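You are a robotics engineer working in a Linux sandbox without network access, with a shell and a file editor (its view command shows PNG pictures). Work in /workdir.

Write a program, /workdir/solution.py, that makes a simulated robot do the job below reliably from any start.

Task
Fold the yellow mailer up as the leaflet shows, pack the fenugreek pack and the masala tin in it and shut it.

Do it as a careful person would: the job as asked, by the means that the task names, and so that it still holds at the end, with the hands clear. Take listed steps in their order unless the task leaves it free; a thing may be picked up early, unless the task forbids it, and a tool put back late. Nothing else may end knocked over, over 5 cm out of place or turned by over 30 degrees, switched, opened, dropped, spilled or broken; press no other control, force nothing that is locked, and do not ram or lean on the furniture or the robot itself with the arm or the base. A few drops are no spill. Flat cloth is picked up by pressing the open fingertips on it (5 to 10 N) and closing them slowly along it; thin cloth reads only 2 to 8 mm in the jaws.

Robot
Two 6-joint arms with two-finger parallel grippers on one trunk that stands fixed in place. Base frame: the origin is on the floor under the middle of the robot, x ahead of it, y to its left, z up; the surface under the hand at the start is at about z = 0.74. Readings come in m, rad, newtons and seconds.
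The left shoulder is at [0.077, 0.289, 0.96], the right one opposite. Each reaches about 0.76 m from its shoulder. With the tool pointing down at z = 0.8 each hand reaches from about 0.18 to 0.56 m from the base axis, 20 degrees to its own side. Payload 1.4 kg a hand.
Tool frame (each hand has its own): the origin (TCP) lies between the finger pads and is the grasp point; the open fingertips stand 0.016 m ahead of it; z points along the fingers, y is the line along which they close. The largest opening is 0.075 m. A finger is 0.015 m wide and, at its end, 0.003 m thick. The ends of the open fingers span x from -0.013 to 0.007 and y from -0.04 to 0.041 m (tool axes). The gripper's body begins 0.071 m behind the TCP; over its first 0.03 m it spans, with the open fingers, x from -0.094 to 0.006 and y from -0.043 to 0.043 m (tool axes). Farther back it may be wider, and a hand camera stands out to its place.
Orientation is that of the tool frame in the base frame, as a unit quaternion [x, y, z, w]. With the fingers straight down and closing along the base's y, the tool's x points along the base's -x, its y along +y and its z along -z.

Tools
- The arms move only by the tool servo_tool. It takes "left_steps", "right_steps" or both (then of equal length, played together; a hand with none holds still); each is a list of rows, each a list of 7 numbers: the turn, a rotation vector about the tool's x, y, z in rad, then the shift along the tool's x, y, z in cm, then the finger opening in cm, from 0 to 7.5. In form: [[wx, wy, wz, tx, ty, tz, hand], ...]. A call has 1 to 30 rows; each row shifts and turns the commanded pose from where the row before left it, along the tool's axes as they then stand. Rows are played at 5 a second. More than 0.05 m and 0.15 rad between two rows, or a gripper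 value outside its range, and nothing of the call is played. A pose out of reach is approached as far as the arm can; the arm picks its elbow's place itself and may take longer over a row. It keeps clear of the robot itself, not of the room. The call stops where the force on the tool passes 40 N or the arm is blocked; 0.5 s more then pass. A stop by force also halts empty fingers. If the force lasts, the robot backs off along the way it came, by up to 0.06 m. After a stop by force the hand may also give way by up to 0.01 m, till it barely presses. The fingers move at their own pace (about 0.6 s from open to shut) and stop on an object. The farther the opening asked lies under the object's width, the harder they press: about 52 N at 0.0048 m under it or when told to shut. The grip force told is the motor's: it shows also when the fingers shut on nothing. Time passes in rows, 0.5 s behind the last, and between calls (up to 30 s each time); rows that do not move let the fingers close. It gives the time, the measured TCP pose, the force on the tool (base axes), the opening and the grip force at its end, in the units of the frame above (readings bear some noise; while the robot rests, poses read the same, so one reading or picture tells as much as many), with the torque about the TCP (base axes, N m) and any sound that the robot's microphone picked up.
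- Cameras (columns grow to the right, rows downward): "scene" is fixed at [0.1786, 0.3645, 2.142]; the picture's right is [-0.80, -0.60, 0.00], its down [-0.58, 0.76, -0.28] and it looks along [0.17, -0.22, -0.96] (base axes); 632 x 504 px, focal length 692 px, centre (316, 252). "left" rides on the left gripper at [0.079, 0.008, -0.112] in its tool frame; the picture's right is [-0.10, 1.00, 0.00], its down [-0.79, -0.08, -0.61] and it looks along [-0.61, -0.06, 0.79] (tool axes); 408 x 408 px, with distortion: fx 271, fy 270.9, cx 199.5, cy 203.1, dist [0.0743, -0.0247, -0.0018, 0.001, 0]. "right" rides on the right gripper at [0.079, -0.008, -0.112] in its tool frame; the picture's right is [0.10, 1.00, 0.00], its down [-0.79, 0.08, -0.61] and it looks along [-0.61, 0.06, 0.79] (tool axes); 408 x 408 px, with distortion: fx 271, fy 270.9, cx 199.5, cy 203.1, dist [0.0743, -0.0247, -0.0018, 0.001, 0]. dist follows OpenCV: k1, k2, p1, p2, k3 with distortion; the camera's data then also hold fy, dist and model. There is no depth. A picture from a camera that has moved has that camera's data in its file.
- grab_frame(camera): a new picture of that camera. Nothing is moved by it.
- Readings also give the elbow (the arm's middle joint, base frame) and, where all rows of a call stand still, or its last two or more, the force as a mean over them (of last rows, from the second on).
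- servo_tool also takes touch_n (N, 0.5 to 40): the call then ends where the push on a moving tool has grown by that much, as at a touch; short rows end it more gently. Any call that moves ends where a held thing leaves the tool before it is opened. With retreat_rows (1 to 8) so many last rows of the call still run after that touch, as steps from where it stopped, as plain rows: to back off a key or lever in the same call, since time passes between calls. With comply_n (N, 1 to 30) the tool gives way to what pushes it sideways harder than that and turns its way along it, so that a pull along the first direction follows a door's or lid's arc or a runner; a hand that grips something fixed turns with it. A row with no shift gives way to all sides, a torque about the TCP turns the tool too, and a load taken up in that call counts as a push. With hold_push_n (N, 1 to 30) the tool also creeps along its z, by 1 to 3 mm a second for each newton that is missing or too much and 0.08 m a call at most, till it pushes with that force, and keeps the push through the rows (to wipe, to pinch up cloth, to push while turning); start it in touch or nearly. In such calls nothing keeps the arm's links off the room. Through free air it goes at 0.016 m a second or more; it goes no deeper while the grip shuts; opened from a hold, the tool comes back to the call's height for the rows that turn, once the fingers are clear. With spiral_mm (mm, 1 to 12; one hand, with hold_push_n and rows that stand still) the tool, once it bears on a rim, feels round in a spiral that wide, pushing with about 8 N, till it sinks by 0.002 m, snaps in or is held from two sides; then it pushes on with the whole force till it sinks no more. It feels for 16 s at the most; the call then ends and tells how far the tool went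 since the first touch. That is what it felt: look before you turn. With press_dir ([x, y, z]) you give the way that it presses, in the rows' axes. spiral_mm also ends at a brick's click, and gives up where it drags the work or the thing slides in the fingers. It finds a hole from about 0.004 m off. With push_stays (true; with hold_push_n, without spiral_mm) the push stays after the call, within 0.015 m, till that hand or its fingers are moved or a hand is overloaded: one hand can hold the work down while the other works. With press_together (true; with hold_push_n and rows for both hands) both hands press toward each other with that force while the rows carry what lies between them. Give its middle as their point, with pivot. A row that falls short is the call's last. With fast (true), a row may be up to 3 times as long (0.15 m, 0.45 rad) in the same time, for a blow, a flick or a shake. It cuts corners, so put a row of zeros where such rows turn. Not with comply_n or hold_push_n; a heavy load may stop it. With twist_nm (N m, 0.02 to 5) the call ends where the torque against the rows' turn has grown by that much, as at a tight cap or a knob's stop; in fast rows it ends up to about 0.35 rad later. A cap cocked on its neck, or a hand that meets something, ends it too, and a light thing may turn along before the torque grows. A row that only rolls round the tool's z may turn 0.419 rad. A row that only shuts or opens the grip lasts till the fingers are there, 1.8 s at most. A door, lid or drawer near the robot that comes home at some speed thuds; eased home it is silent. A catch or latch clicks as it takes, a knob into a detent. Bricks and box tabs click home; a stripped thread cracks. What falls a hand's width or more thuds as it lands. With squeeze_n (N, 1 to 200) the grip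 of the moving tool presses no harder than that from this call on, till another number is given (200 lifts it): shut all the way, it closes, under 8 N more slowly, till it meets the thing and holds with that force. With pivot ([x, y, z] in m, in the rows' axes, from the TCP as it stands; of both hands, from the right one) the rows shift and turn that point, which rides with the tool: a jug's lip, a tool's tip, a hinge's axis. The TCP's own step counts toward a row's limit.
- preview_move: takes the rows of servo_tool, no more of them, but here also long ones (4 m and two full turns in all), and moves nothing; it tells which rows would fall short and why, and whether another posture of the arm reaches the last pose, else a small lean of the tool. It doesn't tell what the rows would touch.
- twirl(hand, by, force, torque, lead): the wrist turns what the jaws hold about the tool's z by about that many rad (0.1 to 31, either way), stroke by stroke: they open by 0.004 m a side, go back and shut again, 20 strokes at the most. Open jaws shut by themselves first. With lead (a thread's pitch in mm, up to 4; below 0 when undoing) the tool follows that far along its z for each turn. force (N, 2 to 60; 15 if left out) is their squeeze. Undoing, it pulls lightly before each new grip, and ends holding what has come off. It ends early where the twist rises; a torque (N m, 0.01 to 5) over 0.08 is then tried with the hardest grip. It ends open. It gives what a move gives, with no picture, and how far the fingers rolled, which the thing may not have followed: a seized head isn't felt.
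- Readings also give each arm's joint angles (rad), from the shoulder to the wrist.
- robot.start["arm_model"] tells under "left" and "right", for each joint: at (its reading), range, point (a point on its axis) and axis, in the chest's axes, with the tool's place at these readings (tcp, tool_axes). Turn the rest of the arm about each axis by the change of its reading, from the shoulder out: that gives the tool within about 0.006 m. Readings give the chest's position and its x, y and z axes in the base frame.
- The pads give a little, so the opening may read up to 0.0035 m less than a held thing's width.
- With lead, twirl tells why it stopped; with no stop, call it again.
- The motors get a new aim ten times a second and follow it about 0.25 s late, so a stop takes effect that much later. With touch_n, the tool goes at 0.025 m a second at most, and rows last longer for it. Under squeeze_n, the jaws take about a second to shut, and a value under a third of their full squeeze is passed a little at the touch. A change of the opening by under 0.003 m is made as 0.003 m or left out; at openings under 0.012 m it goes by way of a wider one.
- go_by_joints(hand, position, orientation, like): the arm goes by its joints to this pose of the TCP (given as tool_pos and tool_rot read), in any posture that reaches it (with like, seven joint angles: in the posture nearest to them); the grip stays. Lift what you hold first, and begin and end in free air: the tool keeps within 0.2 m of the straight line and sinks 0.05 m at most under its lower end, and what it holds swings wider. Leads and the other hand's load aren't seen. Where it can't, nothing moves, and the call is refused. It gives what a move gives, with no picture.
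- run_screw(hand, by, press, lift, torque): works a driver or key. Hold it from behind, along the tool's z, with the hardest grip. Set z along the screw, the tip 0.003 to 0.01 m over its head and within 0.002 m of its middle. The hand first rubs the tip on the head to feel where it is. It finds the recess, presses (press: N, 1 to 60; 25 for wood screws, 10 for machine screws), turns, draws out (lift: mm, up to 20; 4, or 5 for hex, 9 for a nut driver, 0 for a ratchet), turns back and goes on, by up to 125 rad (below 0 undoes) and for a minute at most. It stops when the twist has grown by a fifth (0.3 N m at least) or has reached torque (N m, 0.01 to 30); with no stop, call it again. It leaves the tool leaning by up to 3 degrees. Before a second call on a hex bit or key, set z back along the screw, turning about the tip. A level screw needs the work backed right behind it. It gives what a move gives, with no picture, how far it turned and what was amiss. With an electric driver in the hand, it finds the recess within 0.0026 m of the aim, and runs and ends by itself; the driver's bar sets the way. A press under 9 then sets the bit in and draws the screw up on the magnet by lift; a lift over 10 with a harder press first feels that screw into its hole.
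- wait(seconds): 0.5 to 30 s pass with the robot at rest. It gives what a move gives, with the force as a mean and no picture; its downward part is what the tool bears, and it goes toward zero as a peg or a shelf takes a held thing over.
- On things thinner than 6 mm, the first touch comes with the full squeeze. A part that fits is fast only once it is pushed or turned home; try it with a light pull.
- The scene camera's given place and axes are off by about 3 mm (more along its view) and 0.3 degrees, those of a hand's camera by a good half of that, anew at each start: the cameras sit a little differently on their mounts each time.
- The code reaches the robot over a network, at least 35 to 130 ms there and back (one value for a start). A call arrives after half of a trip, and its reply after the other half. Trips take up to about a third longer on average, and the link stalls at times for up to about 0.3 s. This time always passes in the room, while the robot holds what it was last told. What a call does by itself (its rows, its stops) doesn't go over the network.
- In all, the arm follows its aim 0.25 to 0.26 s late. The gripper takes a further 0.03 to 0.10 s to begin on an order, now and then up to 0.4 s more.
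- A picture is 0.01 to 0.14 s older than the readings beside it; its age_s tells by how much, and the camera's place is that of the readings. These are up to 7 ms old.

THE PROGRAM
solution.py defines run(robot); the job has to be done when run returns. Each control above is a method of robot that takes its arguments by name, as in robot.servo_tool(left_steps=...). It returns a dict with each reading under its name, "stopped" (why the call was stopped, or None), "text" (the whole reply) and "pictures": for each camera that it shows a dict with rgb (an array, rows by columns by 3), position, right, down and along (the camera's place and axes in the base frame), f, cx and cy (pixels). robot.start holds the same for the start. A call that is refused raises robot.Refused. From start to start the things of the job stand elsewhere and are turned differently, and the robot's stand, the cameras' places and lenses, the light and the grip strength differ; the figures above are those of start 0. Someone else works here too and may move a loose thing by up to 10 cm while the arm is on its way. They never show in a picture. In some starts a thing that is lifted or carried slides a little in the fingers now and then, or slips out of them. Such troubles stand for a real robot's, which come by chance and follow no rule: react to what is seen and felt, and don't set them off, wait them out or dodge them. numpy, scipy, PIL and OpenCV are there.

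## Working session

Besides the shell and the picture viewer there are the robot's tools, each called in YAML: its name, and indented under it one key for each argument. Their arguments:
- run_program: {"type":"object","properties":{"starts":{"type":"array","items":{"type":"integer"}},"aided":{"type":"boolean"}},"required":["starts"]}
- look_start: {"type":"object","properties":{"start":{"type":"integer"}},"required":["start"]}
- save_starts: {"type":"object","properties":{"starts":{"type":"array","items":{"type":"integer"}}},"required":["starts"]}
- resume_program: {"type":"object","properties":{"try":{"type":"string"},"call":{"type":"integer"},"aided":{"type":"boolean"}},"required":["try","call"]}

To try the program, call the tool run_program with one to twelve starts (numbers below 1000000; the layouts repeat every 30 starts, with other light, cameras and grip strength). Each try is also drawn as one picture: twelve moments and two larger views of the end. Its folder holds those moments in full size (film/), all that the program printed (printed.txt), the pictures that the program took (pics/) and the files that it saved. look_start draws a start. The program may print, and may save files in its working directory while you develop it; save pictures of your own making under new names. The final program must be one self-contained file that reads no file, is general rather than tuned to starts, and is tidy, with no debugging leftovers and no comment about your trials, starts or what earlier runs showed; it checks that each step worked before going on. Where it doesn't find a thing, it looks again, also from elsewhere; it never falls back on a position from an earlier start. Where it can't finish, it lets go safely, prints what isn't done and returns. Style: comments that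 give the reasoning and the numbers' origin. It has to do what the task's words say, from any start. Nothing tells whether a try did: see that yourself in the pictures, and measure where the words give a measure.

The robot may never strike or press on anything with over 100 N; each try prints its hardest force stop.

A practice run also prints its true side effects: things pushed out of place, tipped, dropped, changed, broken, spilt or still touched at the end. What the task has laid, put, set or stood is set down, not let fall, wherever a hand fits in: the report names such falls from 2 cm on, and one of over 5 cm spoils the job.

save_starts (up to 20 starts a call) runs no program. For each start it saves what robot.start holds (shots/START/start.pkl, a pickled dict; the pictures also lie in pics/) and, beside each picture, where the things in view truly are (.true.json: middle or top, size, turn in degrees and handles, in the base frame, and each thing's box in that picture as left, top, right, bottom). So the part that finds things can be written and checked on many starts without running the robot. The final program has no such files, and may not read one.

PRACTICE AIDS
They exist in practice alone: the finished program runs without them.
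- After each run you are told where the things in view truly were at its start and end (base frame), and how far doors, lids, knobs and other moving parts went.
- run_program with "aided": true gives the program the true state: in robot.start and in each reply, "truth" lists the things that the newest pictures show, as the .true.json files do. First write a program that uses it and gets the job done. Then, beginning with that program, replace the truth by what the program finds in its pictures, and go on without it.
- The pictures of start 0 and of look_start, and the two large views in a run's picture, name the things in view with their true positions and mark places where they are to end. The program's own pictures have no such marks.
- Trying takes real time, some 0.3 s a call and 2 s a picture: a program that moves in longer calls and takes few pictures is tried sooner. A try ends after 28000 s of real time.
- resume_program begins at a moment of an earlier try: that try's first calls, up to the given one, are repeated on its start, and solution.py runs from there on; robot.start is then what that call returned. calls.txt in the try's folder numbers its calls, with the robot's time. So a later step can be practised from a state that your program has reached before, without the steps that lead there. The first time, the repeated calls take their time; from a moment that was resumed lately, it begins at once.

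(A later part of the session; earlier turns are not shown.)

```bash
cd /workdir; cat src/d_sight.py
```

```text
# ---------------------------------------------------------------- pictures
def project(picture, local):
    """Pixels of points given in the camera's axes."""
    x, y = np.moveaxis(local[..., :2] / np.maximum(local[..., 2:], 1e-3), -1, 0)
    if picture.get('dist') is not None:
        k1, k2, p1, p2, k3 = picture['dist']
        r2 = np.minimum(x * x + y * y, 1.6)
        gain = 1 + k1 * r2 + k2 * r2 ** 2 + k3 * r2 ** 3
        x, y = x * gain + 2 * p1 * x * y + p2 * (r2 + 2 * x * x), y * gain + p1 * (r2 + 2 * y * y) + 2 * p2 * x * y
    return np.stack([picture['f'] * x + picture['cx'], picture.get('fy', picture['f']) * y + picture['cy']], -1)


def sample(image, pixels):
    pixels = np.asarray(pixels, np.float32).reshape(-1, pixels.shape[-2], 2)
    return cv2.remap(image, pixels, None, cv2.INTER_LINEAR)


def disc(radius):
    return cv2.getStructuringElement(cv2.MORPH_ELLIPSE, (2 * radius + 1,) * 2)


def camera_pose(picture):
    axes = Rotation.from_matrix(np.array([picture[key] for key in ('right', 'down', 'along')]).T).as_matrix()
    return frame(axes, np.array(picture['position']) * 1000)


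def hand_parts(opening):
    """Convex pieces of the hand, each as its corners."""
    sections = finger_points(opening).reshape(2, len(FINGER), 4, 3)
    return [finger[i:i + 2].reshape(-1, 3) for finger in sections for i in range(len(FINGER) - 1)] \
        + list(CORNERS.reshape(len(BLOCKS), 8, 3))


class View:
    """A picture with its camera's pose; seen is 1 where neither arm is in the way."""

    def __init__(self, picture, hands, rider=None):
        self.picture, self.pose, self.rider = picture, camera_pose(picture), rider
        if rider:
            self.pose = rider.pose() @ shift(rider.seat) @ inverse(rider.read_pose) @ self.pose
        self.colour = cv2.GaussianBlur(picture['rgb'].astype(np.float32), (0, 0), 0.6)
        red, green, blue = np.moveaxis(self.colour, -1, 0)
        self.yellow = np.clip((np.minimum(red, green * 1.25) - blue) / (np.maximum(red, green) * 0.6 + 90), 0, 1)
        hidden = np.zeros(red.shape, np.uint8)
        for hand in hands:
            parts = [moved(hand.pose(), part) for part in [hand.load] + hand_parts(hand.width)]
            if hand is rider:
                parts = parts[:-len(BLOCKS) + 1]
                hidden[300:] = 1
            else:
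                joints = hand.placed(hand.q)[1]
                ball = unit(lattice(-np.ones(3), np.ones(3), 0.7)) * 55
                parts += [np.vstack([a + ball, b + ball]) for a, b in zip(joints, joints[1:])]
            for part in parts:
                local = moved(inverse(self.pose), part)
                local = local[local[:, 2] > 15]
                if len(local):
                    cv2.fillConvexPoly(hidden, cv2.convexHull(project(picture, local).round().astype(np.int32)), 1)
        self.seen = 1 - cv2.dilate(hidden, disc(7 if rider else 4)).astype(np.float32)
        self.card = ((self.yellow - 0.33) * 8).clip(-1, 1) * self.seen
        self.layers = np.dstack([self.yellow, np.log(red + green + 30), self.seen])
        self.pivot = (rider.pose() if rider else self.pose)[:3, 3]
        self.doubt = rider.spread() if rider else np.eye(6) / 1e6

    def pixels(self, points):
        return project(self.picture, moved(inverse(self.pose), points))


def fingertip(view, near):
    """Pixel of the dark point that juts up into a light patch of the picture, or None."""
    (x, y), zoom = near.round().astype(int), 4
    patch = cv2.resize(view.picture['rgb'][y - 16:y + 24, x - 16:x + 16, :2].mean(-1).astype(np.float32), None,
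                       fx=zoom, fy=zoom, interpolation=cv2.INTER_CUBIC)
    dark, light = np.percentile(patch, 3), np.median(patch[:20])
    mask = cv2.morphologyEx((patch < (dark + light) / 2).astype(np.uint8), cv2.MORPH_OPEN, np.ones((7, 7), np.uint8))
    labels = cv2.connectedComponents(mask)[1]
    rows, columns = np.nonzero(labels == np.bincount(labels[-1], minlength=2)[1:].argmax() + 1)
    if light - dark < 50 or not len(rows) or rows.min() < 2:
        return None
    return np.array([x - 16.5 + (columns[rows < rows.min() + 4 * zoom].mean() + 0.5) / zoom, y - 16.5 + rows.min() / zoom])


def seat_of(view):
    """How far a hand's camera sits from its given place (tool axes), by where it sees the open fingertips; or None."""
    hand = view.rider
    mount = inverse(hand.read_pose) @ camera_pose(view.picture)
    tips = np.array([(6.5, s * (hand.width / 2 + 1.5), 15.3) for s in (-1, 1)])

    def pixels(seat):
        return project(view.picture, moved(inverse(mount), tips - seat))

    found = [fingertip(view, near) for near in pixels(np.zeros(3))]
    if any(one is None for one in found):
        return None
    fit = least_squares(lambda seat: (pixels(seat) - found).ravel(), np.zeros(3))
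    return fit.x if abs(fit.fun).max() < 1.2 and abs(fit.x).max() < 7 else None


# ---------------------------------------------------------------- the table
CELL, FIRST_CELL = 4, np.array([100, -700])
CELLS = np.stack(np.meshgrid(np.arange(100, 900, CELL), np.arange(-700, 800, CELL), indexing='ij'), -1)


def from_above(view, image, height=0):
    return sample(image, view.pixels(flat(CELLS) + (TABLE + height) * Z))


def cell_of(points):
    index = np.round((points[..., :2] - FIRST_CELL) / CELL).astype(int)
    return tuple(np.moveaxis(np.clip(index, 0, np.array(CELLS.shape[:2]) - 1), -1, 0))


def footprint(outlines, place, shape=CELLS.shape[:2], first=FIRST_CELL):
    mask = np.zeros(shape, np.uint8)
    for outline in outlines:
        corners = (moved(lying(*place), flat(outline))[:, 1::-1] - first[::-1]) / CELL
        cv2.fillConvexPoly(mask, np.round(corners * 16).astype(np.int32), 1, shift=4)
    return mask


def best_match(image, outlines, holes, yaws):
    """(score, place) of the shape that is most like 1 in an image from above, with -1 in its holes and around it."""
    half, best = int(np.linalg.norm(np.vstack(outlines), axis=1).max() / CELL) + 5, (-1, None)
    image = np.pad(image, half)
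    for yaw in yaws:
        whole, hole = (footprint(shapes, (0, 0, yaw), (2 * half + 1,) * 2, np.full(2, -half * CELL)).astype(np.float32)
                       for shapes in (outlines, holes))
        inner = whole - hole
        around = cv2.dilate(whole, disc(3)) - inner
        pattern = (inner / inner.sum() - around / around.sum()) / 2
        _, score, _, (j, i) = cv2.minMaxLoc(cv2.matchTemplate(image, pattern, cv2.TM_CCORR))
        best = max(best, (score, (*CELLS[i, j], yaw)))
    return best[0], np.array(best[1], float)


def find_blank(view):
    return best_match(from_above(view, view.card), list(OUTLINE.values()), [], range(-180, 180, 4))


def rectangle(length, width):
    return np.array([(-1, -1), (1, -1), (1, 1), (-1, 1)]) * (length, width) / 2


PACK, TIN = 'fenugreek pack', 'masala tin'
# Length, width and height; the white label's length and width; weights of log red, green and blue that pick out the colour.
ITEMS = {PACK: ((110, 54, 18), (92, 37), [(-1, 1, 0), (0, 2, -2)]), TIN: ((85, 52, 18), (68, 34), [(1, -2, 1), (1, 0, -1)])}
BOARD = 9
SURE = 0.25


def hue(view, name):
    """1 where a picture has an item's colour, -1 where it has not."""
    shade = np.log(view.colour + 10)
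    light = (view.colour.min(-1) > 70) & (view.yellow < 0.2)
    grey = np.median(shade[light], axis=0) if light.any() else 0
    return (((shade - grey) @ np.float32(ITEMS[name][2]).T).min(-1) * 6 - 1).clip(-1, 1)


def find_item(view, name, foot=BOARD):
    size, label, _ = ITEMS[name]
    image = from_above(view, hue(view, name) * view.seen, foot + size[2])
    return best_match(image, [rectangle(*size[:2])], [rectangle(*label)], range(-90, 90, 6))


class Ground:
    """Where the table ends in front, where it is free, and how high the things on it may stand."""

    def __init__(self, view, box, items):
        blank = cv2.dilate(footprint(OUTLINE.values(), place_of(box)), disc(3))
        known = from_above(view, view.seen) > 0.99
        colour = cv2.GaussianBlur(np.log(from_above(view, view.colour) + 10), (0, 0), 1)
        tint = colour - np.median(colour[known & (cv2.dilate(blank, disc(6)) > blank)], axis=0)
        # The bare table changes only slowly in brightness, under soft shadows, and hardly at all in tint.
        busy = (np.hypot(*np.gradient(colour.mean(-1))) > 0.04) | (np.ptp(tint, axis=-1) > 0.25)
        plain = cv2.morphologyEx((known & ~busy) | blank, cv2.MORPH_OPEN, disc(3))
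        labels = cv2.connectedComponents(plain, connectivity=4)[1]
        free = labels == labels[cell_of(box[:3, 3])]
        bright = free & (tint.mean(-1) > -0.4)
        first = bright.argmax(0)
        columns = np.flatnonzero(bright.any(0) & known[np.maximum(first - 5, 0), range(len(first))])
        self.edge = min(np.percentile(np.r_[CELLS[first[columns], 0, 0], box[0, 3]], 30) - 8, box[0, 3] - 90)
        front = CELLS[..., 0] < self.edge + 25
        margin = cv2.distanceTransform((free | front).astype(np.uint8), cv2.DIST_L2, 3) * CELL
        things = cv2.morphologyEx((known & busy & ~free & ~front).astype(np.uint8), cv2.MORPH_CLOSE, disc(5))
        # The board with what lies on it stands 27 mm high, cloths and the leaflet's lower part up to 120 mm.
        far = np.min([np.linalg.norm(CELLS - place[:2], axis=-1) for place in items] + [np.full(free.shape, 999)], 0)
        labels = cv2.connectedComponents(cv2.dilate(things, disc(3)))[1]
        low = far < np.where(np.isin(labels, labels[far < 20]), 200, 135)
        self.roof = np.where(margin > 3, -99, np.where(low, 42, 999))
        self.height = cv2.dilate(cv2.morphologyEx(things, cv2.MORPH_OPEN, disc(3)) * np.where(low, 28, 120).astype(np.uint8), disc(2))

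    def above(self, points):
        """How far points lie above the things on the table."""
        height = self.height[cell_of(points)]
        return np.where(height > 0, points[..., 2] - TABLE - height, 99)

    def bears(self, box, angles):
        """Whether the box can lie there: its floor on the table and all of it clear of other things."""
        points = moved(box, cloud(angles)[::3])
        corners = moved(box, flat(OUTLINE['floor']))
        return (corners[..., 0].min(-1) > self.edge - 10) & (points[..., 2] - TABLE > self.roof[cell_of(points)]).all(-1)


# ---------------------------------------------------------------- fitting the box to pictures
SLOTS = [anticlockwise([(s * 94, t * 18), (s * 100, t * 18), (s * 100, t * 45), (s * 94, t * 45)])[::-1]
         for s in (1, -1) for t in (1, -1)]


def lineage(name):
    return [name] + lineage(PANELS[name][0]) if name else []


def edge_table():
    """Points on the panels' outlines, their outward normals, their panels and the panel joined there (-1: cut edge)."""
    rows = []
    for name, outline in [*OUTLINE.items(), *(('floor', slot) for slot in SLOTS)]:
        for point, normal in zip(*rim(outline, 5)):
            u, v = abs(point[0]), point[1]
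            # The thumb notch and the locking tabs are not in the outlines.
            if (u < 12 and v < -120) or (u > 234 and 16 < abs(v) < 47):
                continue
            joined = [INDEX[to] for to in NAMES if to != name and outside(to, point + normal) < 0]
            rows.append((point, normal, INDEX[name], (joined + [-1])[0] if outline is OUTLINE[name] else -1))
    return [np.array(column) for column in zip(*rows)]


EDGE_POINT, EDGE_NORMAL, EDGE_PANEL, EDGE_JOINED = edge_table()
RIDES_ON = np.array([[to in lineage(name) for to in NAMES] for name in NAMES])
CREASE_POINT, _, CREASE_AXIS = map(np.array, zip(*[crease(name) for name in NAMES]))


PANEL_CORNERS = np.array([flat(OUTLINE[name][np.minimum(range(8), len(OUTLINE[name]) - 1)]) for name in NAMES])


def first_hit(panels, eye, rays):
    """For each ray, the panel that it meets first (-1: none) and how far away."""
    far = np.full((len(NAMES) + 1, len(rays)), 1e6, np.float32)
    for i, name in enumerate(NAMES):
        start, way = moved(inverse(panels[i]), eye), rays @ panels[i, :3, :3]
        run = (HALF * np.sign(start[2]) - start[2]) / (way[:, 2] + 1e-9)
        far[i + 1] = np.where((run > 0) & (outside(name, start + way * run[:, None]) < 0), run, 2e6)
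    return far.argmin(0) - 1, far.min(0)


class Fit:
    """The box's place, its creases' angles and the errors of the cameras' poses, fitted to the card's edges.
    x holds them in this order, the errors as a turn (degrees) about each view's pivot and a shift (mm)."""

    def __init__(self, views, place, angles):
        self.views = views
        self.prior = np.r_[place, [angles.get(name, 0) for name in NAMES], np.zeros(6 * len(views))]
        self.x = self.prior.copy()

    def error(self, k):
        return slice(3 + len(NAMES) + 6 * k, 9 + len(NAMES) + 6 * k)

    def angles(self):
        return dict(zip(NAMES, self.x[3:].tolist()))

    def panels(self):
        return lying(*self.x[:3]) @ folded(self.angles())

    def camera(self, k):
        view, error = self.views[k], self.x[self.error(k)]
        return shift(view.pivot + error[3:]) @ frame(from_rotvec(np.radians(error[:3]))) @ shift(-view.pivot) @ view.pose

    def edges(self, k, panels):
        """The edges that a view should show: their panels, their points on the face turned to the camera, the way
        out across them, and whether more card lies beyond."""
        view, camera = self.views[k], self.camera(k)
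        eye, normals = camera[:3, 3], panels[:, :3, 2]
        face = np.sign(((eye - panels[:, :3, 3]) * normals).sum(1))
        spots = EDGE_POINT + np.outer(face[EDGE_PANEL], HALF * Z)
        rays = unit(carried(panels, EDGE_PANEL, spots) - eye)
        local = rays @ camera[:3, :3]
        some = np.flatnonzero((local[:, 2] > 0.55) & (abs((rays * normals[EDGE_PANEL]).sum(1)) > 0.05)
                              & (sample(view.seen, project(view.picture, local)[None])[0] > 0.9))
        rays, own, joined = rays[some], EDGE_PANEL[some], EDGE_JOINED[some]
        outward = (panels[own, :3, :3] @ EDGE_NORMAL[some, :, None])[..., 0]
        across = unit(np.cross(np.cross(normals[own], outward), rays))
        across *= np.sign((across * outward).sum(1, keepdims=True))
        steps = np.array([-0.6, 1.2, 3])[:, None, None] / view.picture['f']
        inner, near, beyond = first_hit(panels, eye, (rays + across * steps).reshape(-1, 3))[0].reshape(3, -1)
        # Between panels that lie nearly parallel there is no step in the shading.
        alike = (beyond >= 0) & (abs((normals[own] * normals[beyond]).sum(1)) > cos(22))
        good = (inner == own) & ((near == beyond) | (near < 0)) & ~alike & ~((joined == beyond) & (joined > own))
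        return own[good], spots[some][good], across[good], beyond[good] >= 0

    def measure(self, k, panels, edges, reach):
        """Where the picture has these edges (pixels outward), how clear they are there (0 to 1), and how many pixels
        a millimetre in each direction makes."""
        view, back, (own, spots, across, inside) = self.views[k], inverse(self.camera(k)), edges
        points = carried(panels, own, spots)
        pixels, *nudged = project(view.picture, moved(back, points + np.vstack([np.zeros(3), np.eye(3)])[:, None]))
        rates = np.stack([one - pixels for one in nudged], 1)
        normal = unit((rates * across[..., None]).sum(1))
        steps = np.arange(-reach - 1.5, reach + 1.6, 0.5)
        yellow, shade, seen = np.moveaxis(sample(view.layers, pixels[:, None] + normal[:, None] * steps[:, None]), -1, 0)
        step = np.where(inside[:, None], abs(shade[:, :-4] - shade[:, 4:]) / 0.12 * (np.maximum(yellow[:, :-4], yellow[:, 4:]) > 0.3),
                        (yellow[:, :-4] - yellow[:, 4:]) / 0.2 * (yellow[:, 4:] < 0.45))
        step *= (seen[:, :-4] > 0.9) & (seen[:, 4:] > 0.9)
        before, here, after, steps = step[:, :-2], step[:, 1:-1], step[:, 2:], steps[3:-3]
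        peaks = np.where((here >= before) & (here >= after), np.minimum(here, 1.5 + 0.1 * here), 0)
        rows, best = np.arange(len(own)), (peaks * np.exp(-0.5 * (steps / reach) ** 2)).argmax(1)
        a, b, c = before[rows, best], here[rows, best], after[rows, best]
        found = steps[best] + 0.5 * np.clip(0.5 * (a - c) / np.minimum(a - 2 * b + c, -1e-6), -1, 1)
        return found, np.clip(peaks[rows, best] * 1.6 - 0.6, 0, 1), (rates * normal[:, None]).sum(-1), points

    def slopes(self, k, panels, own, rate, points):
        """How many pixels outward each edge point moves for each entry of x."""
        slopes, moment = np.zeros((len(own), len(self.x))), np.cross(points, rate)
        hinges, axes = carried(panels, np.arange(len(NAMES)), CREASE_POINT), (panels[:, :3, :3] @ CREASE_AXIS[..., None])[..., 0]
        slopes[:, :2] = rate[:, :2]
        slopes[:, 2] = np.radians(np.cross(points - lying(*self.x[:3])[:3, 3], rate)[:, 2])
        slopes[:, 3:3 + len(NAMES)] = np.radians(moment @ axes.T - rate @ np.cross(axes, hinges).T) * RIDES_ON[own]
        slopes[:, self.error(k)] = -np.c_[np.radians(np.cross(points - self.views[k].pivot, rate)), rate]
        return slopes

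    def silhouette(self, k, panels):
        view = self.views[k]
        mask = np.zeros(view.card.shape, np.uint8)
        for corners in project(view.picture, moved(inverse(self.camera(k)) @ panels, PANEL_CORNERS)):
            cv2.fillConvexPoly(mask, np.round(corners.clip(-2000, 2000) * 16).astype(np.int32), 1, shift=4)
        return mask

    def slide(self, far, turns):
        """Move the box to where its silhouette covers the most card in the first view; the nearer place wins a tie."""
        view, shape, best = self.views[0], folded(self.angles()), (-np.inf, None)
        middle, *nudged = view.pixels(lying(*self.x[:3])[:3, 3] + np.array([0 * X, X, Y]) + 30 * Z)
        rates = np.array(nudged) - middle
        pad = int(far * np.linalg.norm(rates, axis=1).max())
        card = np.pad(view.card, pad)
        ways = (np.stack(np.meshgrid(*[np.arange(-pad, pad + 1)] * 2), -1)) @ np.linalg.inv(rates)
        for by in turns:
            mask = self.silhouette(0, lying(*self.x[:3] + by * Z) @ shape)
            x, y, w, h = cv2.boundingRect(mask)
            if w and h:
                scores = cv2.matchTemplate(card[y:y + h + 2 * pad, x:x + w + 2 * pad], np.float32(mask[y:y + h, x:x + w]), cv2.TM_CCORR)
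                scores -= 2 * np.linalg.norm(ways, axis=-1) + 4 * abs(by)
                best = max(best, (scores.max(), (*ways.reshape(-1, 2)[scores.argmax()], by)))
        if best[1]:
            self.x[:3] = self.prior[:3] = self.x[:3] + best[1]

    def support(self, k, panels):
        """Edge points that a view shows where they should be, less those that it does not."""
        edges = self.edges(k, panels)
        if not len(edges[0]):
            return 0
        found, clear = self.measure(k, panels, edges, 3)[:2]
        return (2 * clear * np.exp(-0.5 * (found / 2) ** 2) - 0.8).sum()

    def scan(self, options, closely):
        """Take the best of some changes to the creases: by the card that the silhouettes cover, 20 pixels counting as
        much as an edge point, and if closely, among the likely ones by their edges too."""
        states = [self.angles()] + [{**self.angles(), **option} for option in options]
        shapes = [lying(*self.x[:3]) @ folded(state) for state in states]
        scores = np.array([sum(cv2.sumElems(view.card * self.silhouette(k, panels))[0] for k, view in enumerate(self.views))
                           for panels in shapes]) / 20
        scores[0] += 1
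        likely = [i for i in np.argsort(-scores)[:16] if scores[i] > scores.max() - 40]
        if closely:
            scores[likely] += [sum(self.support(k, shapes[i]) for k in range(len(self.views))) for i in likely]
        creases = slice(3, 3 + len(NAMES))
        self.x[creases] = self.prior[creases] = list(states[max(likely, key=lambda i: scores[i])].values())

    def quality(self, k=None):
        """The share of the edge points that the pictures, or one of them, show where the fit has them."""
        met = self.met if k is None else self.met[self.view_of == k]
        return met.sum() / (len(met) + 10)

    def found_error(self, k):
        """The error of a view's pose, and its covariance."""
        return self.x[self.error(k)], np.linalg.inv(self.sureness)[self.error(k), self.error(k)]

    def trust(self, spreads):
        """How far (mm, degrees) the place and the angles may lie from their priors."""
        self.weight = np.linalg.inv(block_diag(np.diag(np.square(spreads) + 1e-6), *(view.doubt for view in self.views)))
        return self

    def refine(self, reaches):
        """Draw the model's edges onto the pictures', searching less far each time."""
        for turn_, reach in enumerate(reaches):
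            panels = self.panels()
            if turn_ % 2 == 0:
                shown = [self.edges(k, panels) for k in range(len(self.views))]
            rows = []
            for k, edges in enumerate(shown):
                if len(edges[0]):
                    found, clear, rate, points = self.measure(k, panels, edges, reach)
                    # The card's outline is known to about half a millimetre, a picture's edge to a third of a pixel.
                    noise = np.hypot(max(0.35, reach / 6), np.linalg.norm(rate, axis=1) * 0.5) * np.where(edges[3], 1.5, 1)
                    rows.append((self.slopes(k, panels, edges[0], rate, points), found, clear, noise, np.full(len(found), k), edges[0]))
            if not rows:
                raise Trouble('the box is out of sight')
            slopes, found, clear, noise, self.view_of, self.panel_of = map(np.concatenate, zip(*rows))
            change = np.zeros(len(self.x))
            for slack in (4, 2, 1.5, 1.5):
                # Neighbouring points share their errors, so that some six of them count as one.
                trust = clear / (1 + ((found - slopes @ change) / noise / slack) ** 2) / noise ** 2 / 6
                self.sureness = slopes.T @ (slopes * trust[:, None]) + self.weight
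                change = np.linalg.solve(self.sureness, slopes.T @ (trust * found) + self.weight @ (self.prior - self.x))
            self.x = self.x + change
            self.miss = found - slopes @ change
            self.met = clear * (abs(self.miss) < 1 + 1.5 * noise)
        return self
```

```bash
cd /workdir; cat src/b_ways.py; cat /tmp/wb.py; cat /tmp/base.py | head -40
```

```text
# ---------------------------------------------------------------- ways of using a hand on the box
class Trouble(Exception):
    """A step went wrong in a way that looking again and retrying may mend."""


class Slip(Trouble):
    """The robot has felt something leave the jaws."""


class Ways:
    """Alternatives for one hand.  Each is a few key poses in the floor's frame, one for each stage; a stage is
    (angles of the creases, jaw opening, panels that the fingers may touch)."""

    def __init__(self, options, stages, press=0):
        self.stages, self.press, self.barred = stages, press, None
        poses = np.array([o[0] for o in options]).reshape(max(len(options), 1), -1, 4, 4)
        room = np.min(moved(poses, CORNERS)[..., 2], axis=(1, 2), initial=99) - 6
        clouds = [cloud(stage[0]) for stage in stages]
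        for i, (points, (_, opening, touching)) in enumerate(zip(clouds, stages) if options else ()):
            live = np.flatnonzero(room > 1)
            raised = points[:, 2] > 2
            free = ~np.isin(DOT_PANEL[raised], [INDEX[name] for name in touching])
            for part in np.array_split(live, len(live) // 100 + 1):
                local = moved(inverse(poses[part, i % poses.shape[1]]), points[raised]).astype(np.float32)
                gap = np.minimum(body_gap(local).min(-1, initial=99) - 3,
                                 finger_gap(local[:, free], opening).min(-1, initial=99))
                room[part] = np.minimum(room[part], gap - HALF)
        keep = np.flatnonzero(room[:len(options)] > 1)
        if not len(keep):
            raise Trouble('the card leaves no room for the hand')
        self.poses, self.room = poses[keep], room[keep]
        self.merit = np.minimum(self.room, 12) / 12 - np.array([options[i][1] for i in keep])
        self.details = [options[i][2] for i in keep]
        self.trees = [cKDTree(points) for points in (clouds if poses.shape[1] > 1 else [np.vstack(clouds)])]

    def ranked(self, hand, box, ground, spare, most=100, some=slice(None)):
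        """(score, index, joints) of the ways that this arm can follow with its links clear of the card, best first."""
        side, poses = hand.side, box @ self.poses[some]
        q, margin = hand.roughly(poses)
        margin = np.minimum(margin, 0.08 + (trunk_gap(poses) - 5 - self.press * 0.7) / 120).min(-1)
        score = self.merit[some] + np.minimum(margin, 0.35) / 0.35
        good = (margin > spare) & (abs(np.diff(q, axis=1)).max((1, 2), initial=0) < 1.7)
        if self.barred and good.any():
            good &= ~self.barred(side, box)[some]
        if self.press:
            score -= np.maximum(softness(side, q[:, 0]) * 16 - 8, 0) / 10
            good &= moved(poses[:, 0], TIP + np.outer((-1, 1), Y) * self.stages[0][1] / 2)[..., 0].min(-1) > ground.edge + 12
        if not good.any():
            return []
        good = np.flatnonzero(good)[np.argsort(-score[good])[:most]]
        aimed = forward(side, q[good] - levers(side, q[good], TIP)[..., 2] * self.press / STIFFNESS)[0]
        good = good[(ground.above(moved(poses[good], HULL)).min((1, 2)) > 3) & (trunk_gap(aimed).min(-1) > 12)]
        links = moved(inverse(box), bones(forward(side, q[good])[1])[..., 8:, :])
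        gap = np.min([tree.query(links[:, i], distance_upper_bound=LINK + 20)[0].min(-1)
                      for i, tree in enumerate(self.trees)], 0) - LINK
        score[good] -= 0.9 * (np.maximum(20 - gap, 0) / 20) ** 2
        return [(score[i], i, q[i]) for i in sorted(good[gap > 0], key=lambda i: -score[i])]

    def hope(self, hand, box, ground):
        """A quick guess at the best score, from a sample of the ways."""
        some = np.argsort(-self.merit)[::len(self.merit) // 100 + 1]
        return max((way[0] for way in self.ranked(hand, box, ground, 0.13, 25, some)), default=-9)


def pointing(along, across, tip):
    """Tool pose with the fingers along one direction, closing along another, the fingertip at a point."""
    return frame(np.array([np.cross(across, along), across, along]).T, tip) @ shift(-TIP)


def upright(heading, aside, ahead, tip=(0, 0, 0)):
    """Fingers down with the camera toward heading, then the wrist leaned toward +v (ahead) and +u (aside)."""
    lean = spin(Y, np.radians(aside)) @ spin(X, np.radians(-ahead))
    return pointing(lean @ -Z, lean @ (sin(heading), -cos(heading), 0), tip)


LEANS = [(a, b) for a in (-45, -30, -15, 0, 15, 30, 45) for b in (-40, -25, -10, 5, 20) if np.hypot(a, b) < 53]


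def blend(a, b, part):
    return {name: a.get(name, 0) * (1 - part) + b.get(name, 0) * part for name in {*a, *b}}


def between(path, part):
    """The creases' angles some part of the way along a list of states."""
    i = min(int(part * (len(path) - 1)), len(path) - 2)
    return blend(path[i], path[i + 1], part * (len(path) - 1) - i)


def keyed(keys, step):
    """The numbers of a table at one of its rows, or between two."""
    return [np.interp(step, range(len(keys)), column) for column in np.transpose(keys)]


class Bite:
    """Jaws from above across an ear of the back wall, to tilt it about the wall's crease.  The inner finger goes
    into the cut between ear and side wall."""
    MIDDLE, SPAN = 31.4, 55.8

    def __init__(self, along, camera, lean):
        self.along, self.camera, self.lean = along, X * camera, lean

    def pose(self, tilt, height=1):
        up, out = Z * cos(tilt) - Y * sin(tilt), Y * cos(tilt) + Z * sin(tilt)
        along = -up * cos(self.lean) - self.camera * sin(self.lean)
        across = np.cross(along, self.camera * cos(self.lean) - up * sin(self.lean))
        return pointing(along, across, (self.along, 61.5, height) + out * self.MIDDLE)


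def bite_ways(angles, tilt):
    touching = ('back wall', 'lid', 'left back ear', 'right back ear', 'left wing', 'right wing')
    bites = [Bite(along, camera, lean) for along in (-118, 118) for camera in (1, -1) for lean in (12, 18, 25, 33)]
    options = [([bite.pose(angle) for angle in (0, tilt / 2, tilt)], abs(bite.lean - 16) / 80, bite) for bite in bites]
    return Ways(options, [(angles, 75, touching)] + [({**angles, 'floor': 0, 'back wall': angle}, Bite.SPAN, touching) for angle in (tilt / 2, tilt)], 20)


def grasps(name, depth):
    """Tool poses on the flat blank that pinch a panel about depth deep, across any stretch of its free edge."""
    for angle in range(0, 360, 15):
        along = np.array([cos(angle), sin(angle), 0])
        for point, normal in zip(*rim(OUTLINE[name], 16)):
            tip = point + along * depth
            before = point - np.outer((3, 12, 25), along)
            if normal @ along < -0.7 and outside(name, tip) < -12 and abs(tip[0]) < 68 and \
                    all((outside(other, before) > 1).all() for other in NAMES):
                for across in (Z, -Z):
                    yield pointing(along, across, tip), 0.5 * (1 + normal @ along)


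def pinch_ways(name, path, entry=None, leave=3, depth=22):
    """Pinch a panel and carry it through a list of states.  With entry, the open jaws come in as they would for that
    state, and shutting them bends the panel there from the first state."""
    i = INDEX[name]
    start = entry or path[0]
    parts = np.linspace(0, 1, 5)
    states = [between([start] + path[1:], part) for part in parts]
    frames = np.array([folded(state)[i] for state in states])
    first = folded(path[0])[i]
    options = []
    for grasp, cost in grasps(name, depth):
        near = frames[0] @ grasp
        near[:3, 3] += moved(first @ grasp, TIP - 10 * Z) - moved(near, TIP - 10 * Z)
        poses = [near @ shift(-(depth + 18) * Z), near, *(frames @ grasp)]
        options.append((poses, cost, grasp))
    return Ways(options, [(path[0], 44, ())] * 2 + [(state, 3, [name]) for state in states[:-1]] + [(states[-1], leave, [name])])


def pins(spots, opening=0):
    return lambda path: hold_ways(path, spots, opening)


def hold_ways(path, spots, opening=0):
    """One hand presses the blank on the table, at one of these (u, v, cost).  About one fingertip the blank can pivot;
    open jaws, which may lean only about the line of their tips, hold it twice as well."""
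    if opening:
        poses = [(upright(heading, 0, 0) @ turn(Y, lean, TIP), abs(lean) / 150) for heading in range(0, 360, 15) for lean in range(-48, 49, 8)]
    else:
        poses = [(upright(heading, *lean), np.hypot(*lean) / 150) for heading in range(0, 360, 30) for lean in LEANS]
    options = [([shift((u, v, HALF)) @ pose], cost + more, None) for u, v, cost in spots for pose, more in poses
               if abs(v) + abs(pose[1, 1]) * opening / 2 < 52 or not opening]
    touching = ['floor'] + [side + part for side in SIDES for part in WALL_PARTS]
    return Ways(options, [(between(path, part), opening, touching) for part in np.linspace(1, 0, 11)], 16)


def grip_ways(path, upright_at=87):
    """One hand holds the box by its front wall, which it keeps upright."""
    first, *rest = [{**state, 'front wall': upright_at} for state in path]
    return pinch_ways('front wall', [path[0], *rest], first, leave=30)


FINGER_EDGES = np.array([(x, y, z) for z in np.arange(16, -40, -2.)
                         for x in (np.interp(z, FINGER[:, 0], FINGER[:, 1]), FINGER_BACK)
                         for y in (0, np.interp(z, FINGER[:, 0], FINGER[:, 2]))])
SHUT_EDGES = np.vstack([FINGER_EDGES, FINGER_EDGES * (1, -1, 1)])


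def behind(name, panel, spot, hand, edges=SHUT_EDGES, face=1):
    """The hand, turned as given, with its fingertip at a spot of a panel and then drawn back till it only just
    touches the panel's underside (face -1: its upper side)."""
    pose = shift(moved(panel, flat(spot))) @ hand
    local = moved(inverse(panel) @ pose, edges)
    depth = np.where(outside(name, local) < 0, face * local[..., 2], 0).max(-1) + HALF
    return shift(-face * depth[..., None] * panel[:3, 2]) @ pose


def moving(path):
    """The crease that a path turns the most."""
    return max(path[-1], key=lambda name: abs(path[-1][name] - path[0].get(name, 0)))


def facing(path):
    """1 where a path folds the card further, -1 where it opens it or tips it on its back."""
    name = moving(path)
    return -1 if name == 'floor' or path[-1][name] < path[0].get(name, 0) else 1


class Push:
    """Shut fingers push the card through a list of states, with a key for every 40 degrees.  spot: a panel and the
    (u, v) where they bear at first, and later.  The hand sways by (aside, ahead) degrees over the whole way."""

    def __init__(self, path, spot, hand, sway):
        self.path, self.spot, self.hand, self.sway = path, spot, hand, sway
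        self.keys = abs(path[-1][moving(path)] - path[0][moving(path)]) / 40

    def at(self, step):
        """Pose, opening, the panel's axes and state at a key, or between two."""
        part = min(step / self.keys, 1)
        name, first, later, state = self.spot[0], np.array(self.spot[1]), np.array(self.spot[-1]), between(self.path, part)
        hand, panel = turn(Y, self.sway[0] * part) @ turn(X, -self.sway[1] * part) @ self.hand, folded(state)[INDEX[name]]
        return behind(name, panel, first + (later - first) * min(4 * part, 1), hand, face=facing(self.path)), 0, panel[:3, :3], state


def push_ways(path, spots, touching=(), sways=((0, 0),), leans=LEANS):
    states = [between(path, part) for part in np.linspace(0, 1, 7)]
    hands = np.array([upright(heading, *lean) for heading in range(0, 360, 30) for lean in leans])
    options, face, (hinge, out, _) = [], facing(path), crease(moving(path))
    for spot in spots:
        name, (root, outward, _) = spot[0], crease(spot[0])
        panels = np.array([folded(state)[INDEX[name]] for state in states])
        normals = face * panels[:, :3, 2]
        for sway in sways:
            push = Push(path, spot, hands, sway)
            poses = np.stack([push.at(step)[0] for step in np.linspace(0, push.keys, 7)], 1)
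            # Fingers that have to move along their own length towards the wrist would only slide off the edge.
            slip = -(poses[..., :3, 2] * normals).sum(-1).min(1)
            # Where the shaft bears on the panel's edge instead of the tip on its face, the push has other levers.
            aloof = -(face * moved(inverse(panels) @ poses, TIP)[:, :3, 2]).min(1)
            local = moved(inverse(panels) @ poses, SHUT_EDGES)
            bearing = (outside(name, local) < 0) & (face * local[..., 2] > -HALF - 2)
            # Close to the crease it would take more force than the soft arm gives; but a wing or flap that is only to
            # pass the push on to the lid stays straight that way.
            lever = np.where(bearing, abs((local - hinge) @ out), 999)[:, 3:].min((1, 2)) / abs((flat(spot[-1]) - hinge) @ out)
            bend = np.where(bearing, (local - root) @ outward, 0).max((1, 2)) + 2 * abs(path[0][name])
            bend *= PANELS[name][0] == 'lid' and name != moving(path)
            cost = (1 + poses[..., 2, 2].mean(1)) / 2 + np.maximum(slip - 0.3, 0) + np.maximum(aloof - 8, 0) / 12 \
                + 2 * np.maximum(0.75 - lever, 0) + np.maximum(bend - 25, 0) / 40 + np.hypot(*sway) / 300
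            # The fingers come in along their length, so far behind the card.
            for gap, more in ((16, 0), (9, 0.3)):
                clear = shift(-gap * normals[0]) @ poses[:, :1]
                way = np.concatenate([clear @ shift(-45 * Z), clear, poses], 1)
                good = (slip < 0.9) & (moved(way, TIP)[..., 2].min(1) > 2)
                options += [(way[i], cost[i] + more, Push(path, spot, hands[i], sway)) for i in np.flatnonzero(good)]
    names = {spot[0] for spot in spots}
    return Ways(options, [(path[0], 0, ()), (path[0], 0, names)] + [(state, 0, (*names, *touching)) for state in states])


class Roll:
    """The inner fingertip takes a side wall from the table up, over the top and down inside the box.  Pushed at its
    far end, the card gives at one crease after the other, from the floor outward, each time where the lever is
    longest.  On the way the jaws open, so that the outer finger backs the wall, and at the end they squeeze it."""
    # Outer wall, wall top and inner wall (degrees); the fingertip's distance from the inner wall's crease; the hand's
    # lean; the outer finger's distance from the upright wall; the shift toward the front that keeps the hand off the
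    # lid's wing.
    RAISE = [(8, 0, 0, 52, 48, 0, 0), (35, 3, 3, 48, 48, 0, 0), (65, 3, 3, 47, 48, 0, 0), (92, 5, 5, 46, 42, 0, 0)]
    OVER = [(40, 0, 0, 36, 44, 0, 20), (65, 3, 3, 36, 44, 0, 20), (91, 6, 5, 35, 40, 10, 20), (91, 22, 12, 33, 36, 22, 20),
            (91, 55, 14, 27, 28, 20, 20), (90, 75, 15, 22, 21, 14, 20), (90, 90, 16, 19, 16, 9, 20),
            (90, 90, 40, 28, 2, 3, 14), (90, 90, 66, 44, -8, 0, 4), (90, 70, 110, 44, -4, 0, 0), (90, 90, 90, 44, -14, 0, 0)]
    # A wall that has been rolled and has sprung back is stood up by the outer finger before the inner one comes down on
    # it.  For the first seven keys: the outer fingertip's distance from the floor's crease, the lean and the opening.
    AGAIN = [(50, 46, 72), (50, 41, 67), (50, 32, 60), (52, 24, 46), (52, 16, 36), (48, 9, 33), (44, 2, 30)]

    def __init__(self, keys, side, angles, along, heading, ahead):
        self.side, self.angles, self.heading, self.ahead = side, angles, heading, ahead
        self.names = [side + part for part in WALL_PARTS]
        now = [angles.get(name, 0) for name in self.names]
        self.flat, self.again = now[0] < 12, keys is self.OVER and now[1] + now[2] > 50
        self.keys = np.array(keys, float)
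        self.keys[:, -1] = along - self.keys[:, -1]
        if self.flat:
            self.keys[0, -1] = -28
        else:
            # Creases that were bent before keep what they have, and the fingertip starts a little behind the card.
            self.keys[:, :3] = np.maximum(self.keys[:, :3], np.minimum(now, 90))
            self.keys[0, 0] = now[0] - (8 if self.again else 5)

    def at(self, step):
        """Pose, opening, the inner wall's axes and state at a key, or between two."""
        *angles, reach, lean, spare, along = keyed(self.keys, step)
        state, sign = {**self.angles, **dict(zip(self.names, angles))}, SIGN[self.side]
        panels = dict(zip(NAMES, folded(state)))
        if self.again and step < len(self.AGAIN):
            reach, lean, opening = keyed(self.AGAIN, step)
            name, spot, finger = self.names[0], (sign * (103.2 + reach), along), sign
        else:
            name, spot, finger = self.names[2], (sign * (173 + reach), along), -sign
            tip = moved(panels[name], (*spot, -HALF))
            across = 104.7 + spare - sign * tip[0]
            opening = np.clip(across / cos(lean) if lean > 0 else across * cos(lean) - (64.6 - tip[2]) * sin(lean), 0, 72)
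        hand = upright(self.heading, sign * lean, self.ahead)
        mirror = np.array([1, np.sign(hand[0, 1]) * finger, 1])
        gap = Y * mirror * opening / 2
        edges = FINGER_EDGES * mirror + gap if opening else SHUT_EDGES
        return behind(name, panels[name], spot, hand @ shift(-gap), edges), opening, panels[self.names[2]][:3, :3], state


def roll_ways(keys, side, angles):
    options, touching = [], [side + part for part in (*WALL_PARTS, ' front ear', ' back ear')]
    for along in (-24, -16, -8, 0, 12, 24):
        for heading in (-90,) if keys is Roll.OVER else range(0, 360, 30):
            for ahead in (-38, -31, -24, -15, -5, 5):
                roll = Roll(keys, side, angles, along, heading, ahead)
                stops = [roll.at(i) for i in range(len(keys))]
                outset = shift((22 * SIGN[side], 0, 0) * np.array(roll.flat)) @ stops[0][0] @ shift(-35 * Z)
                options.append(([outset] + [stop[0] for stop in stops], abs(along) / 80 + abs(ahead) / 150, roll))
    return Ways(options, [(angles, stops[0][1], touching)] + [(state, opening, touching) for _, opening, _, state in stops])


class Astride:
    """Open jaws astride the ridge between lid and flap.  Keys: the angles of lid and flap; the rear fingertip's
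    distance from the ridge and its gap to the lid; the same for the front fingertip and the flap."""

    def __init__(self, keys, angles, along, heading, aside):
        self.keys, self.angles, self.along, self.hand = np.array(keys, float), angles, along, upright(heading, aside, 0)

    def at(self, step):
        """Pose, opening, the flap's axes and state at a key, or between two."""
        lid, flap, back, off_lid, down, off_flap = keyed(self.keys, step)
        state = {**self.angles, 'lid': lid, 'flap': flap}
        panels = folded(state)[[INDEX['lid'], INDEX['flap']]]
        rear, front = carried(panels, [0, 1], np.array([(self.along, 243 - back, -HALF - off_lid), (self.along, 243 + down, -HALF - off_flap)]))
        across = rear - front
        pose = shift((rear + front) / 2) @ frame(spin(X, np.arctan2(across[2], across[1]))) @ self.hand
        return pose, np.linalg.norm(across), panels[1, :3, :3], state


def astride_ways(keys, angles):
    options = []
    for along in (-30, 0, 30):
        for heading in (0, 180):
            for aside in (-30, -20, -10, 0, 10, 20, 30):
                way = Astride(keys, angles, along, heading, aside)
                stops = [way.at(i) for i in range(len(keys))]
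                options.append(([stops[0][0] @ shift(-25 * Z)] + [stop[0] for stop in stops], abs(along) / 80 + abs(aside) / 50, way))
    return Ways(options, [(angles, stops[0][1], ())] + [(state, opening, ('lid', 'flap', 'front wall')) for _, opening, _, state in stops])


def side_grip(size, lean, roll, flip):
    """Tool pose in an item's frame, whose origin is the middle of its underside: jaws across its width, with the
    lower fingertip 3 mm above the underside."""
    return upright(180 * flip, lean, roll, (0, 0, 3 + abs(sin(roll)) * size[1] / 2))


GRIPS = [(lean, flip) for lean in (-36, -24, -12, 0, 12, 24, 36) for flip in (0, 1)]


def place_ways(angles, size, rest):
    """Lower an item into the box on to this height, its length along the box's.  Set down on its front edge first, it
    lets the wrist keep farther from the lid."""
    options = []
    for lean, flip in GRIPS:
        for v, tilt in ((-8, 0), (0, 0), (0, 6), (6, 6), (6, 12), (12, 12)):
            for yaw in (-8, 0, 8, 172, 180, 188):
                pose = shift((0, v, rest + sin(tilt) * size[1] / 2)) @ turn(X, tilt) @ turn(Z, yaw) @ side_grip(size, lean, 0, flip)
                poses = [shift((82 - rest) * part * Z) @ pose for part in (1, 0.5, 0)]
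                options.append((poses, abs(lean) / 90 + abs(sin(yaw)) + tilt / 40, GRIPS.index((lean, flip))))
    return Ways(options, [(angles, size[1] + 8, ())] * 3)


CORE = np.array([(-44, 0, -130), (-44, 0, -80), (-22, 0, -30), (0, 0, 0), (30, 0, -120), (85, 0, -120.)])
GIRTH = np.r_[[52] * 15, [41] * 3, 48, 57, 47, 22, 22, 22]
APART = GIRTH[:, None] + GIRTH
APART[-len(CORE):, -len(CORE):] = -99
SKIN = np.vstack([BULK, finger_points(0), finger_points(60)])


def arms_gap(side, q, other_q):
    """Room between two arms, for all their postures.  The girths include the margin that the robot keeps."""
    pose, points = forward(side, q)
    other_pose, other_points = forward(other(side), other_q)
    mine = np.concatenate([bones(points), moved(pose, CORE)], -2)
    links = np.linalg.norm(mine[..., None, :] - np.vstack([bones(other_points), moved(other_pose, CORE)]), axis=-1) - APART
    local = moved(inverse(pose), moved(other_pose, SKIN))
    return np.minimum(links.min((-1, -2)), np.minimum(body_gap(local), finger_gap(local, 0)).min(-1) - 10)


def other(side):
    return LEFT if side == RIGHT else RIGHT


def choose(hands, box, ground, work, hold=None, spare=0.08):
    """Best (score, side, way of working, way of holding) with the box there, or None."""
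    best = None
    for side in SIDES:
        workers = work.ranked(hands[side], box, ground, spare)
        holders = hold.ranked(hands[other(side)], box, ground, spare) if hold and workers else []
        for score, i, q in workers[:8]:
            j = None
            if hold:
                if not holders:
                    break
                held = np.array([h[2][-1] for h in holders[:100]])
                gaps = np.min([arms_gap(other(side), held, at) for at in q], 0)
                total = np.array([h[0] for h in holders[:100]]) + np.minimum(gaps, 40) / 40 - 99 * (gaps < 13)
                score, j = score + total.max() - 3, holders[total.argmax()][1]
            if score > -50 and (best is None or score > best[0]):
                best = (score, side, i, j)
    return best


exec(open('/tmp/base.py').read())
def recolour(v,mode):
    c=v.colour
    if mode:
        r,g,b=np.moveaxis(c,-1,0); light=(c.min(-1)>70)&(b>0.68*np.maximum(r,g))&(c.max(-1)<250)
        if light.sum()>1500:
            grey=np.median(c[light]/c[light].mean(-1,keepdims=True),0); c=c/grey.astype(np.float32)
    r,g,b=np.moveaxis(c,-1,0); k,o={0:(.6,90),1:(.6,90),2:(.75,50),3:(.85,30)}[mode]
    v.yellow=np.clip((np.minimum(r,g*1.25)-b)/(np.maximum(r,g)*k+o),0,1); v.layers=np.dstack([v.yellow,v.layers[...,1],v.seen])
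rng=np.random.default_rng(0); res={m:[] for m in range(4)}; stat={m:[] for m in range(4)}
for s in map(int,sys.argv[1:]):
    L=logs(103,s); g=job(103,s,20)
    for l in L[8::4]:
        if len(l)<9 or l[4].get('floor',0)>0: continue
        v=mkview(l); ang={n:l[4].get(n,l[8][n]) for n in NAMES}; pl=place_of(shift(g.off)@l[5])
        for m in range(4):
            recolour(v,m)
            try:
                f=Fit([v],pl,ang).trust([3,3,1.2]+g.spreads(ang,4)).refine((16,10,6,4,3,2,2))
                w=Fit([v],pl+(25,-20,12),ang).trust([3,3,1.2]+g.spreads(ang,4)).refine((6,4,3,2,2))
            except Trouble: continue
            res[m].append((l[1]=='scene',f.quality(),w.quality(),np.linalg.norm((f.x[:3]-pl)[:2]),s))
            mask=f.silhouette(0,f.panels()); i=(cv2.erode(mask,disc(3))>0)&(v.seen>.5); o=(cv2.dilate(mask,disc(14))>cv2.dilate(mask,disc(4)))&(v.seen>.5)
            if i.sum()>500 and o.sum()>500 and f.quality()>.5: stat[m].append((*np.percentile(v.yellow[i],(15,50)),*np.percentile(v.yellow[o],(50,85))))
for m in res:
    a=np.array(res[m])
    for sc in (0,1):
        b=a[a[:,0]==sc]; print(m,'scene' if sc else 'wrist',len(b),'q pct',np.percentile(b[:,1]*100,(3,10,25,50)),'wrong',np.percentile(b[:,2]*100,(50,90,98)),'err',np.percentile(b[:,3],(50,90,98)))
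    t=np.array(stat[m])*100; print('   in15',np.percentile(t[:,0],(1,5,50)),'in50',np.percentile(t[:,1],(1,5,50)),'out50',np.percentile(t[:,2],(50,95,99)),'out85',np.percentile(t[:,3],(50,95,99)))
exec(open('/workdir/dev/lab.py').read())
def note(*a): print(*a)
Sight=Watch
exec(open('/workdir/src/e_job.py').read())
def tell(P): z=-P[:3,2]; return '[%.0f %.0f %.0f h%.0f l%.0f,%.0f]'%(*moved(P,TIP),np.degrees(np.arctan2(P[1,0],P[0,0])),np.degrees(np.arcsin(z[0])),np.degrees(np.arcsin(z[1])))
def job(run,start,call):
    fs=sorted(int(os.path.basename(f)[:-4]) for f in glob.glob('/workdir/runs/%03d_start%d/st/[0-9]*.pkl'%(run,start))); call=max(c for c in fs if c<=call)
    d,H,a,box,t=state(run,start,call)
    g=Job.__new__(Job); g.__dict__.update(d); g.hands=H; g.ground=Ground.__new__(Ground); g.ground.__dict__.update(pickle.load(open('/workdir/runs/%03d_start%d/st/ground.pkl'%(run,start),'rb'))); g.tell=tell; g.truth=t
    return g
```

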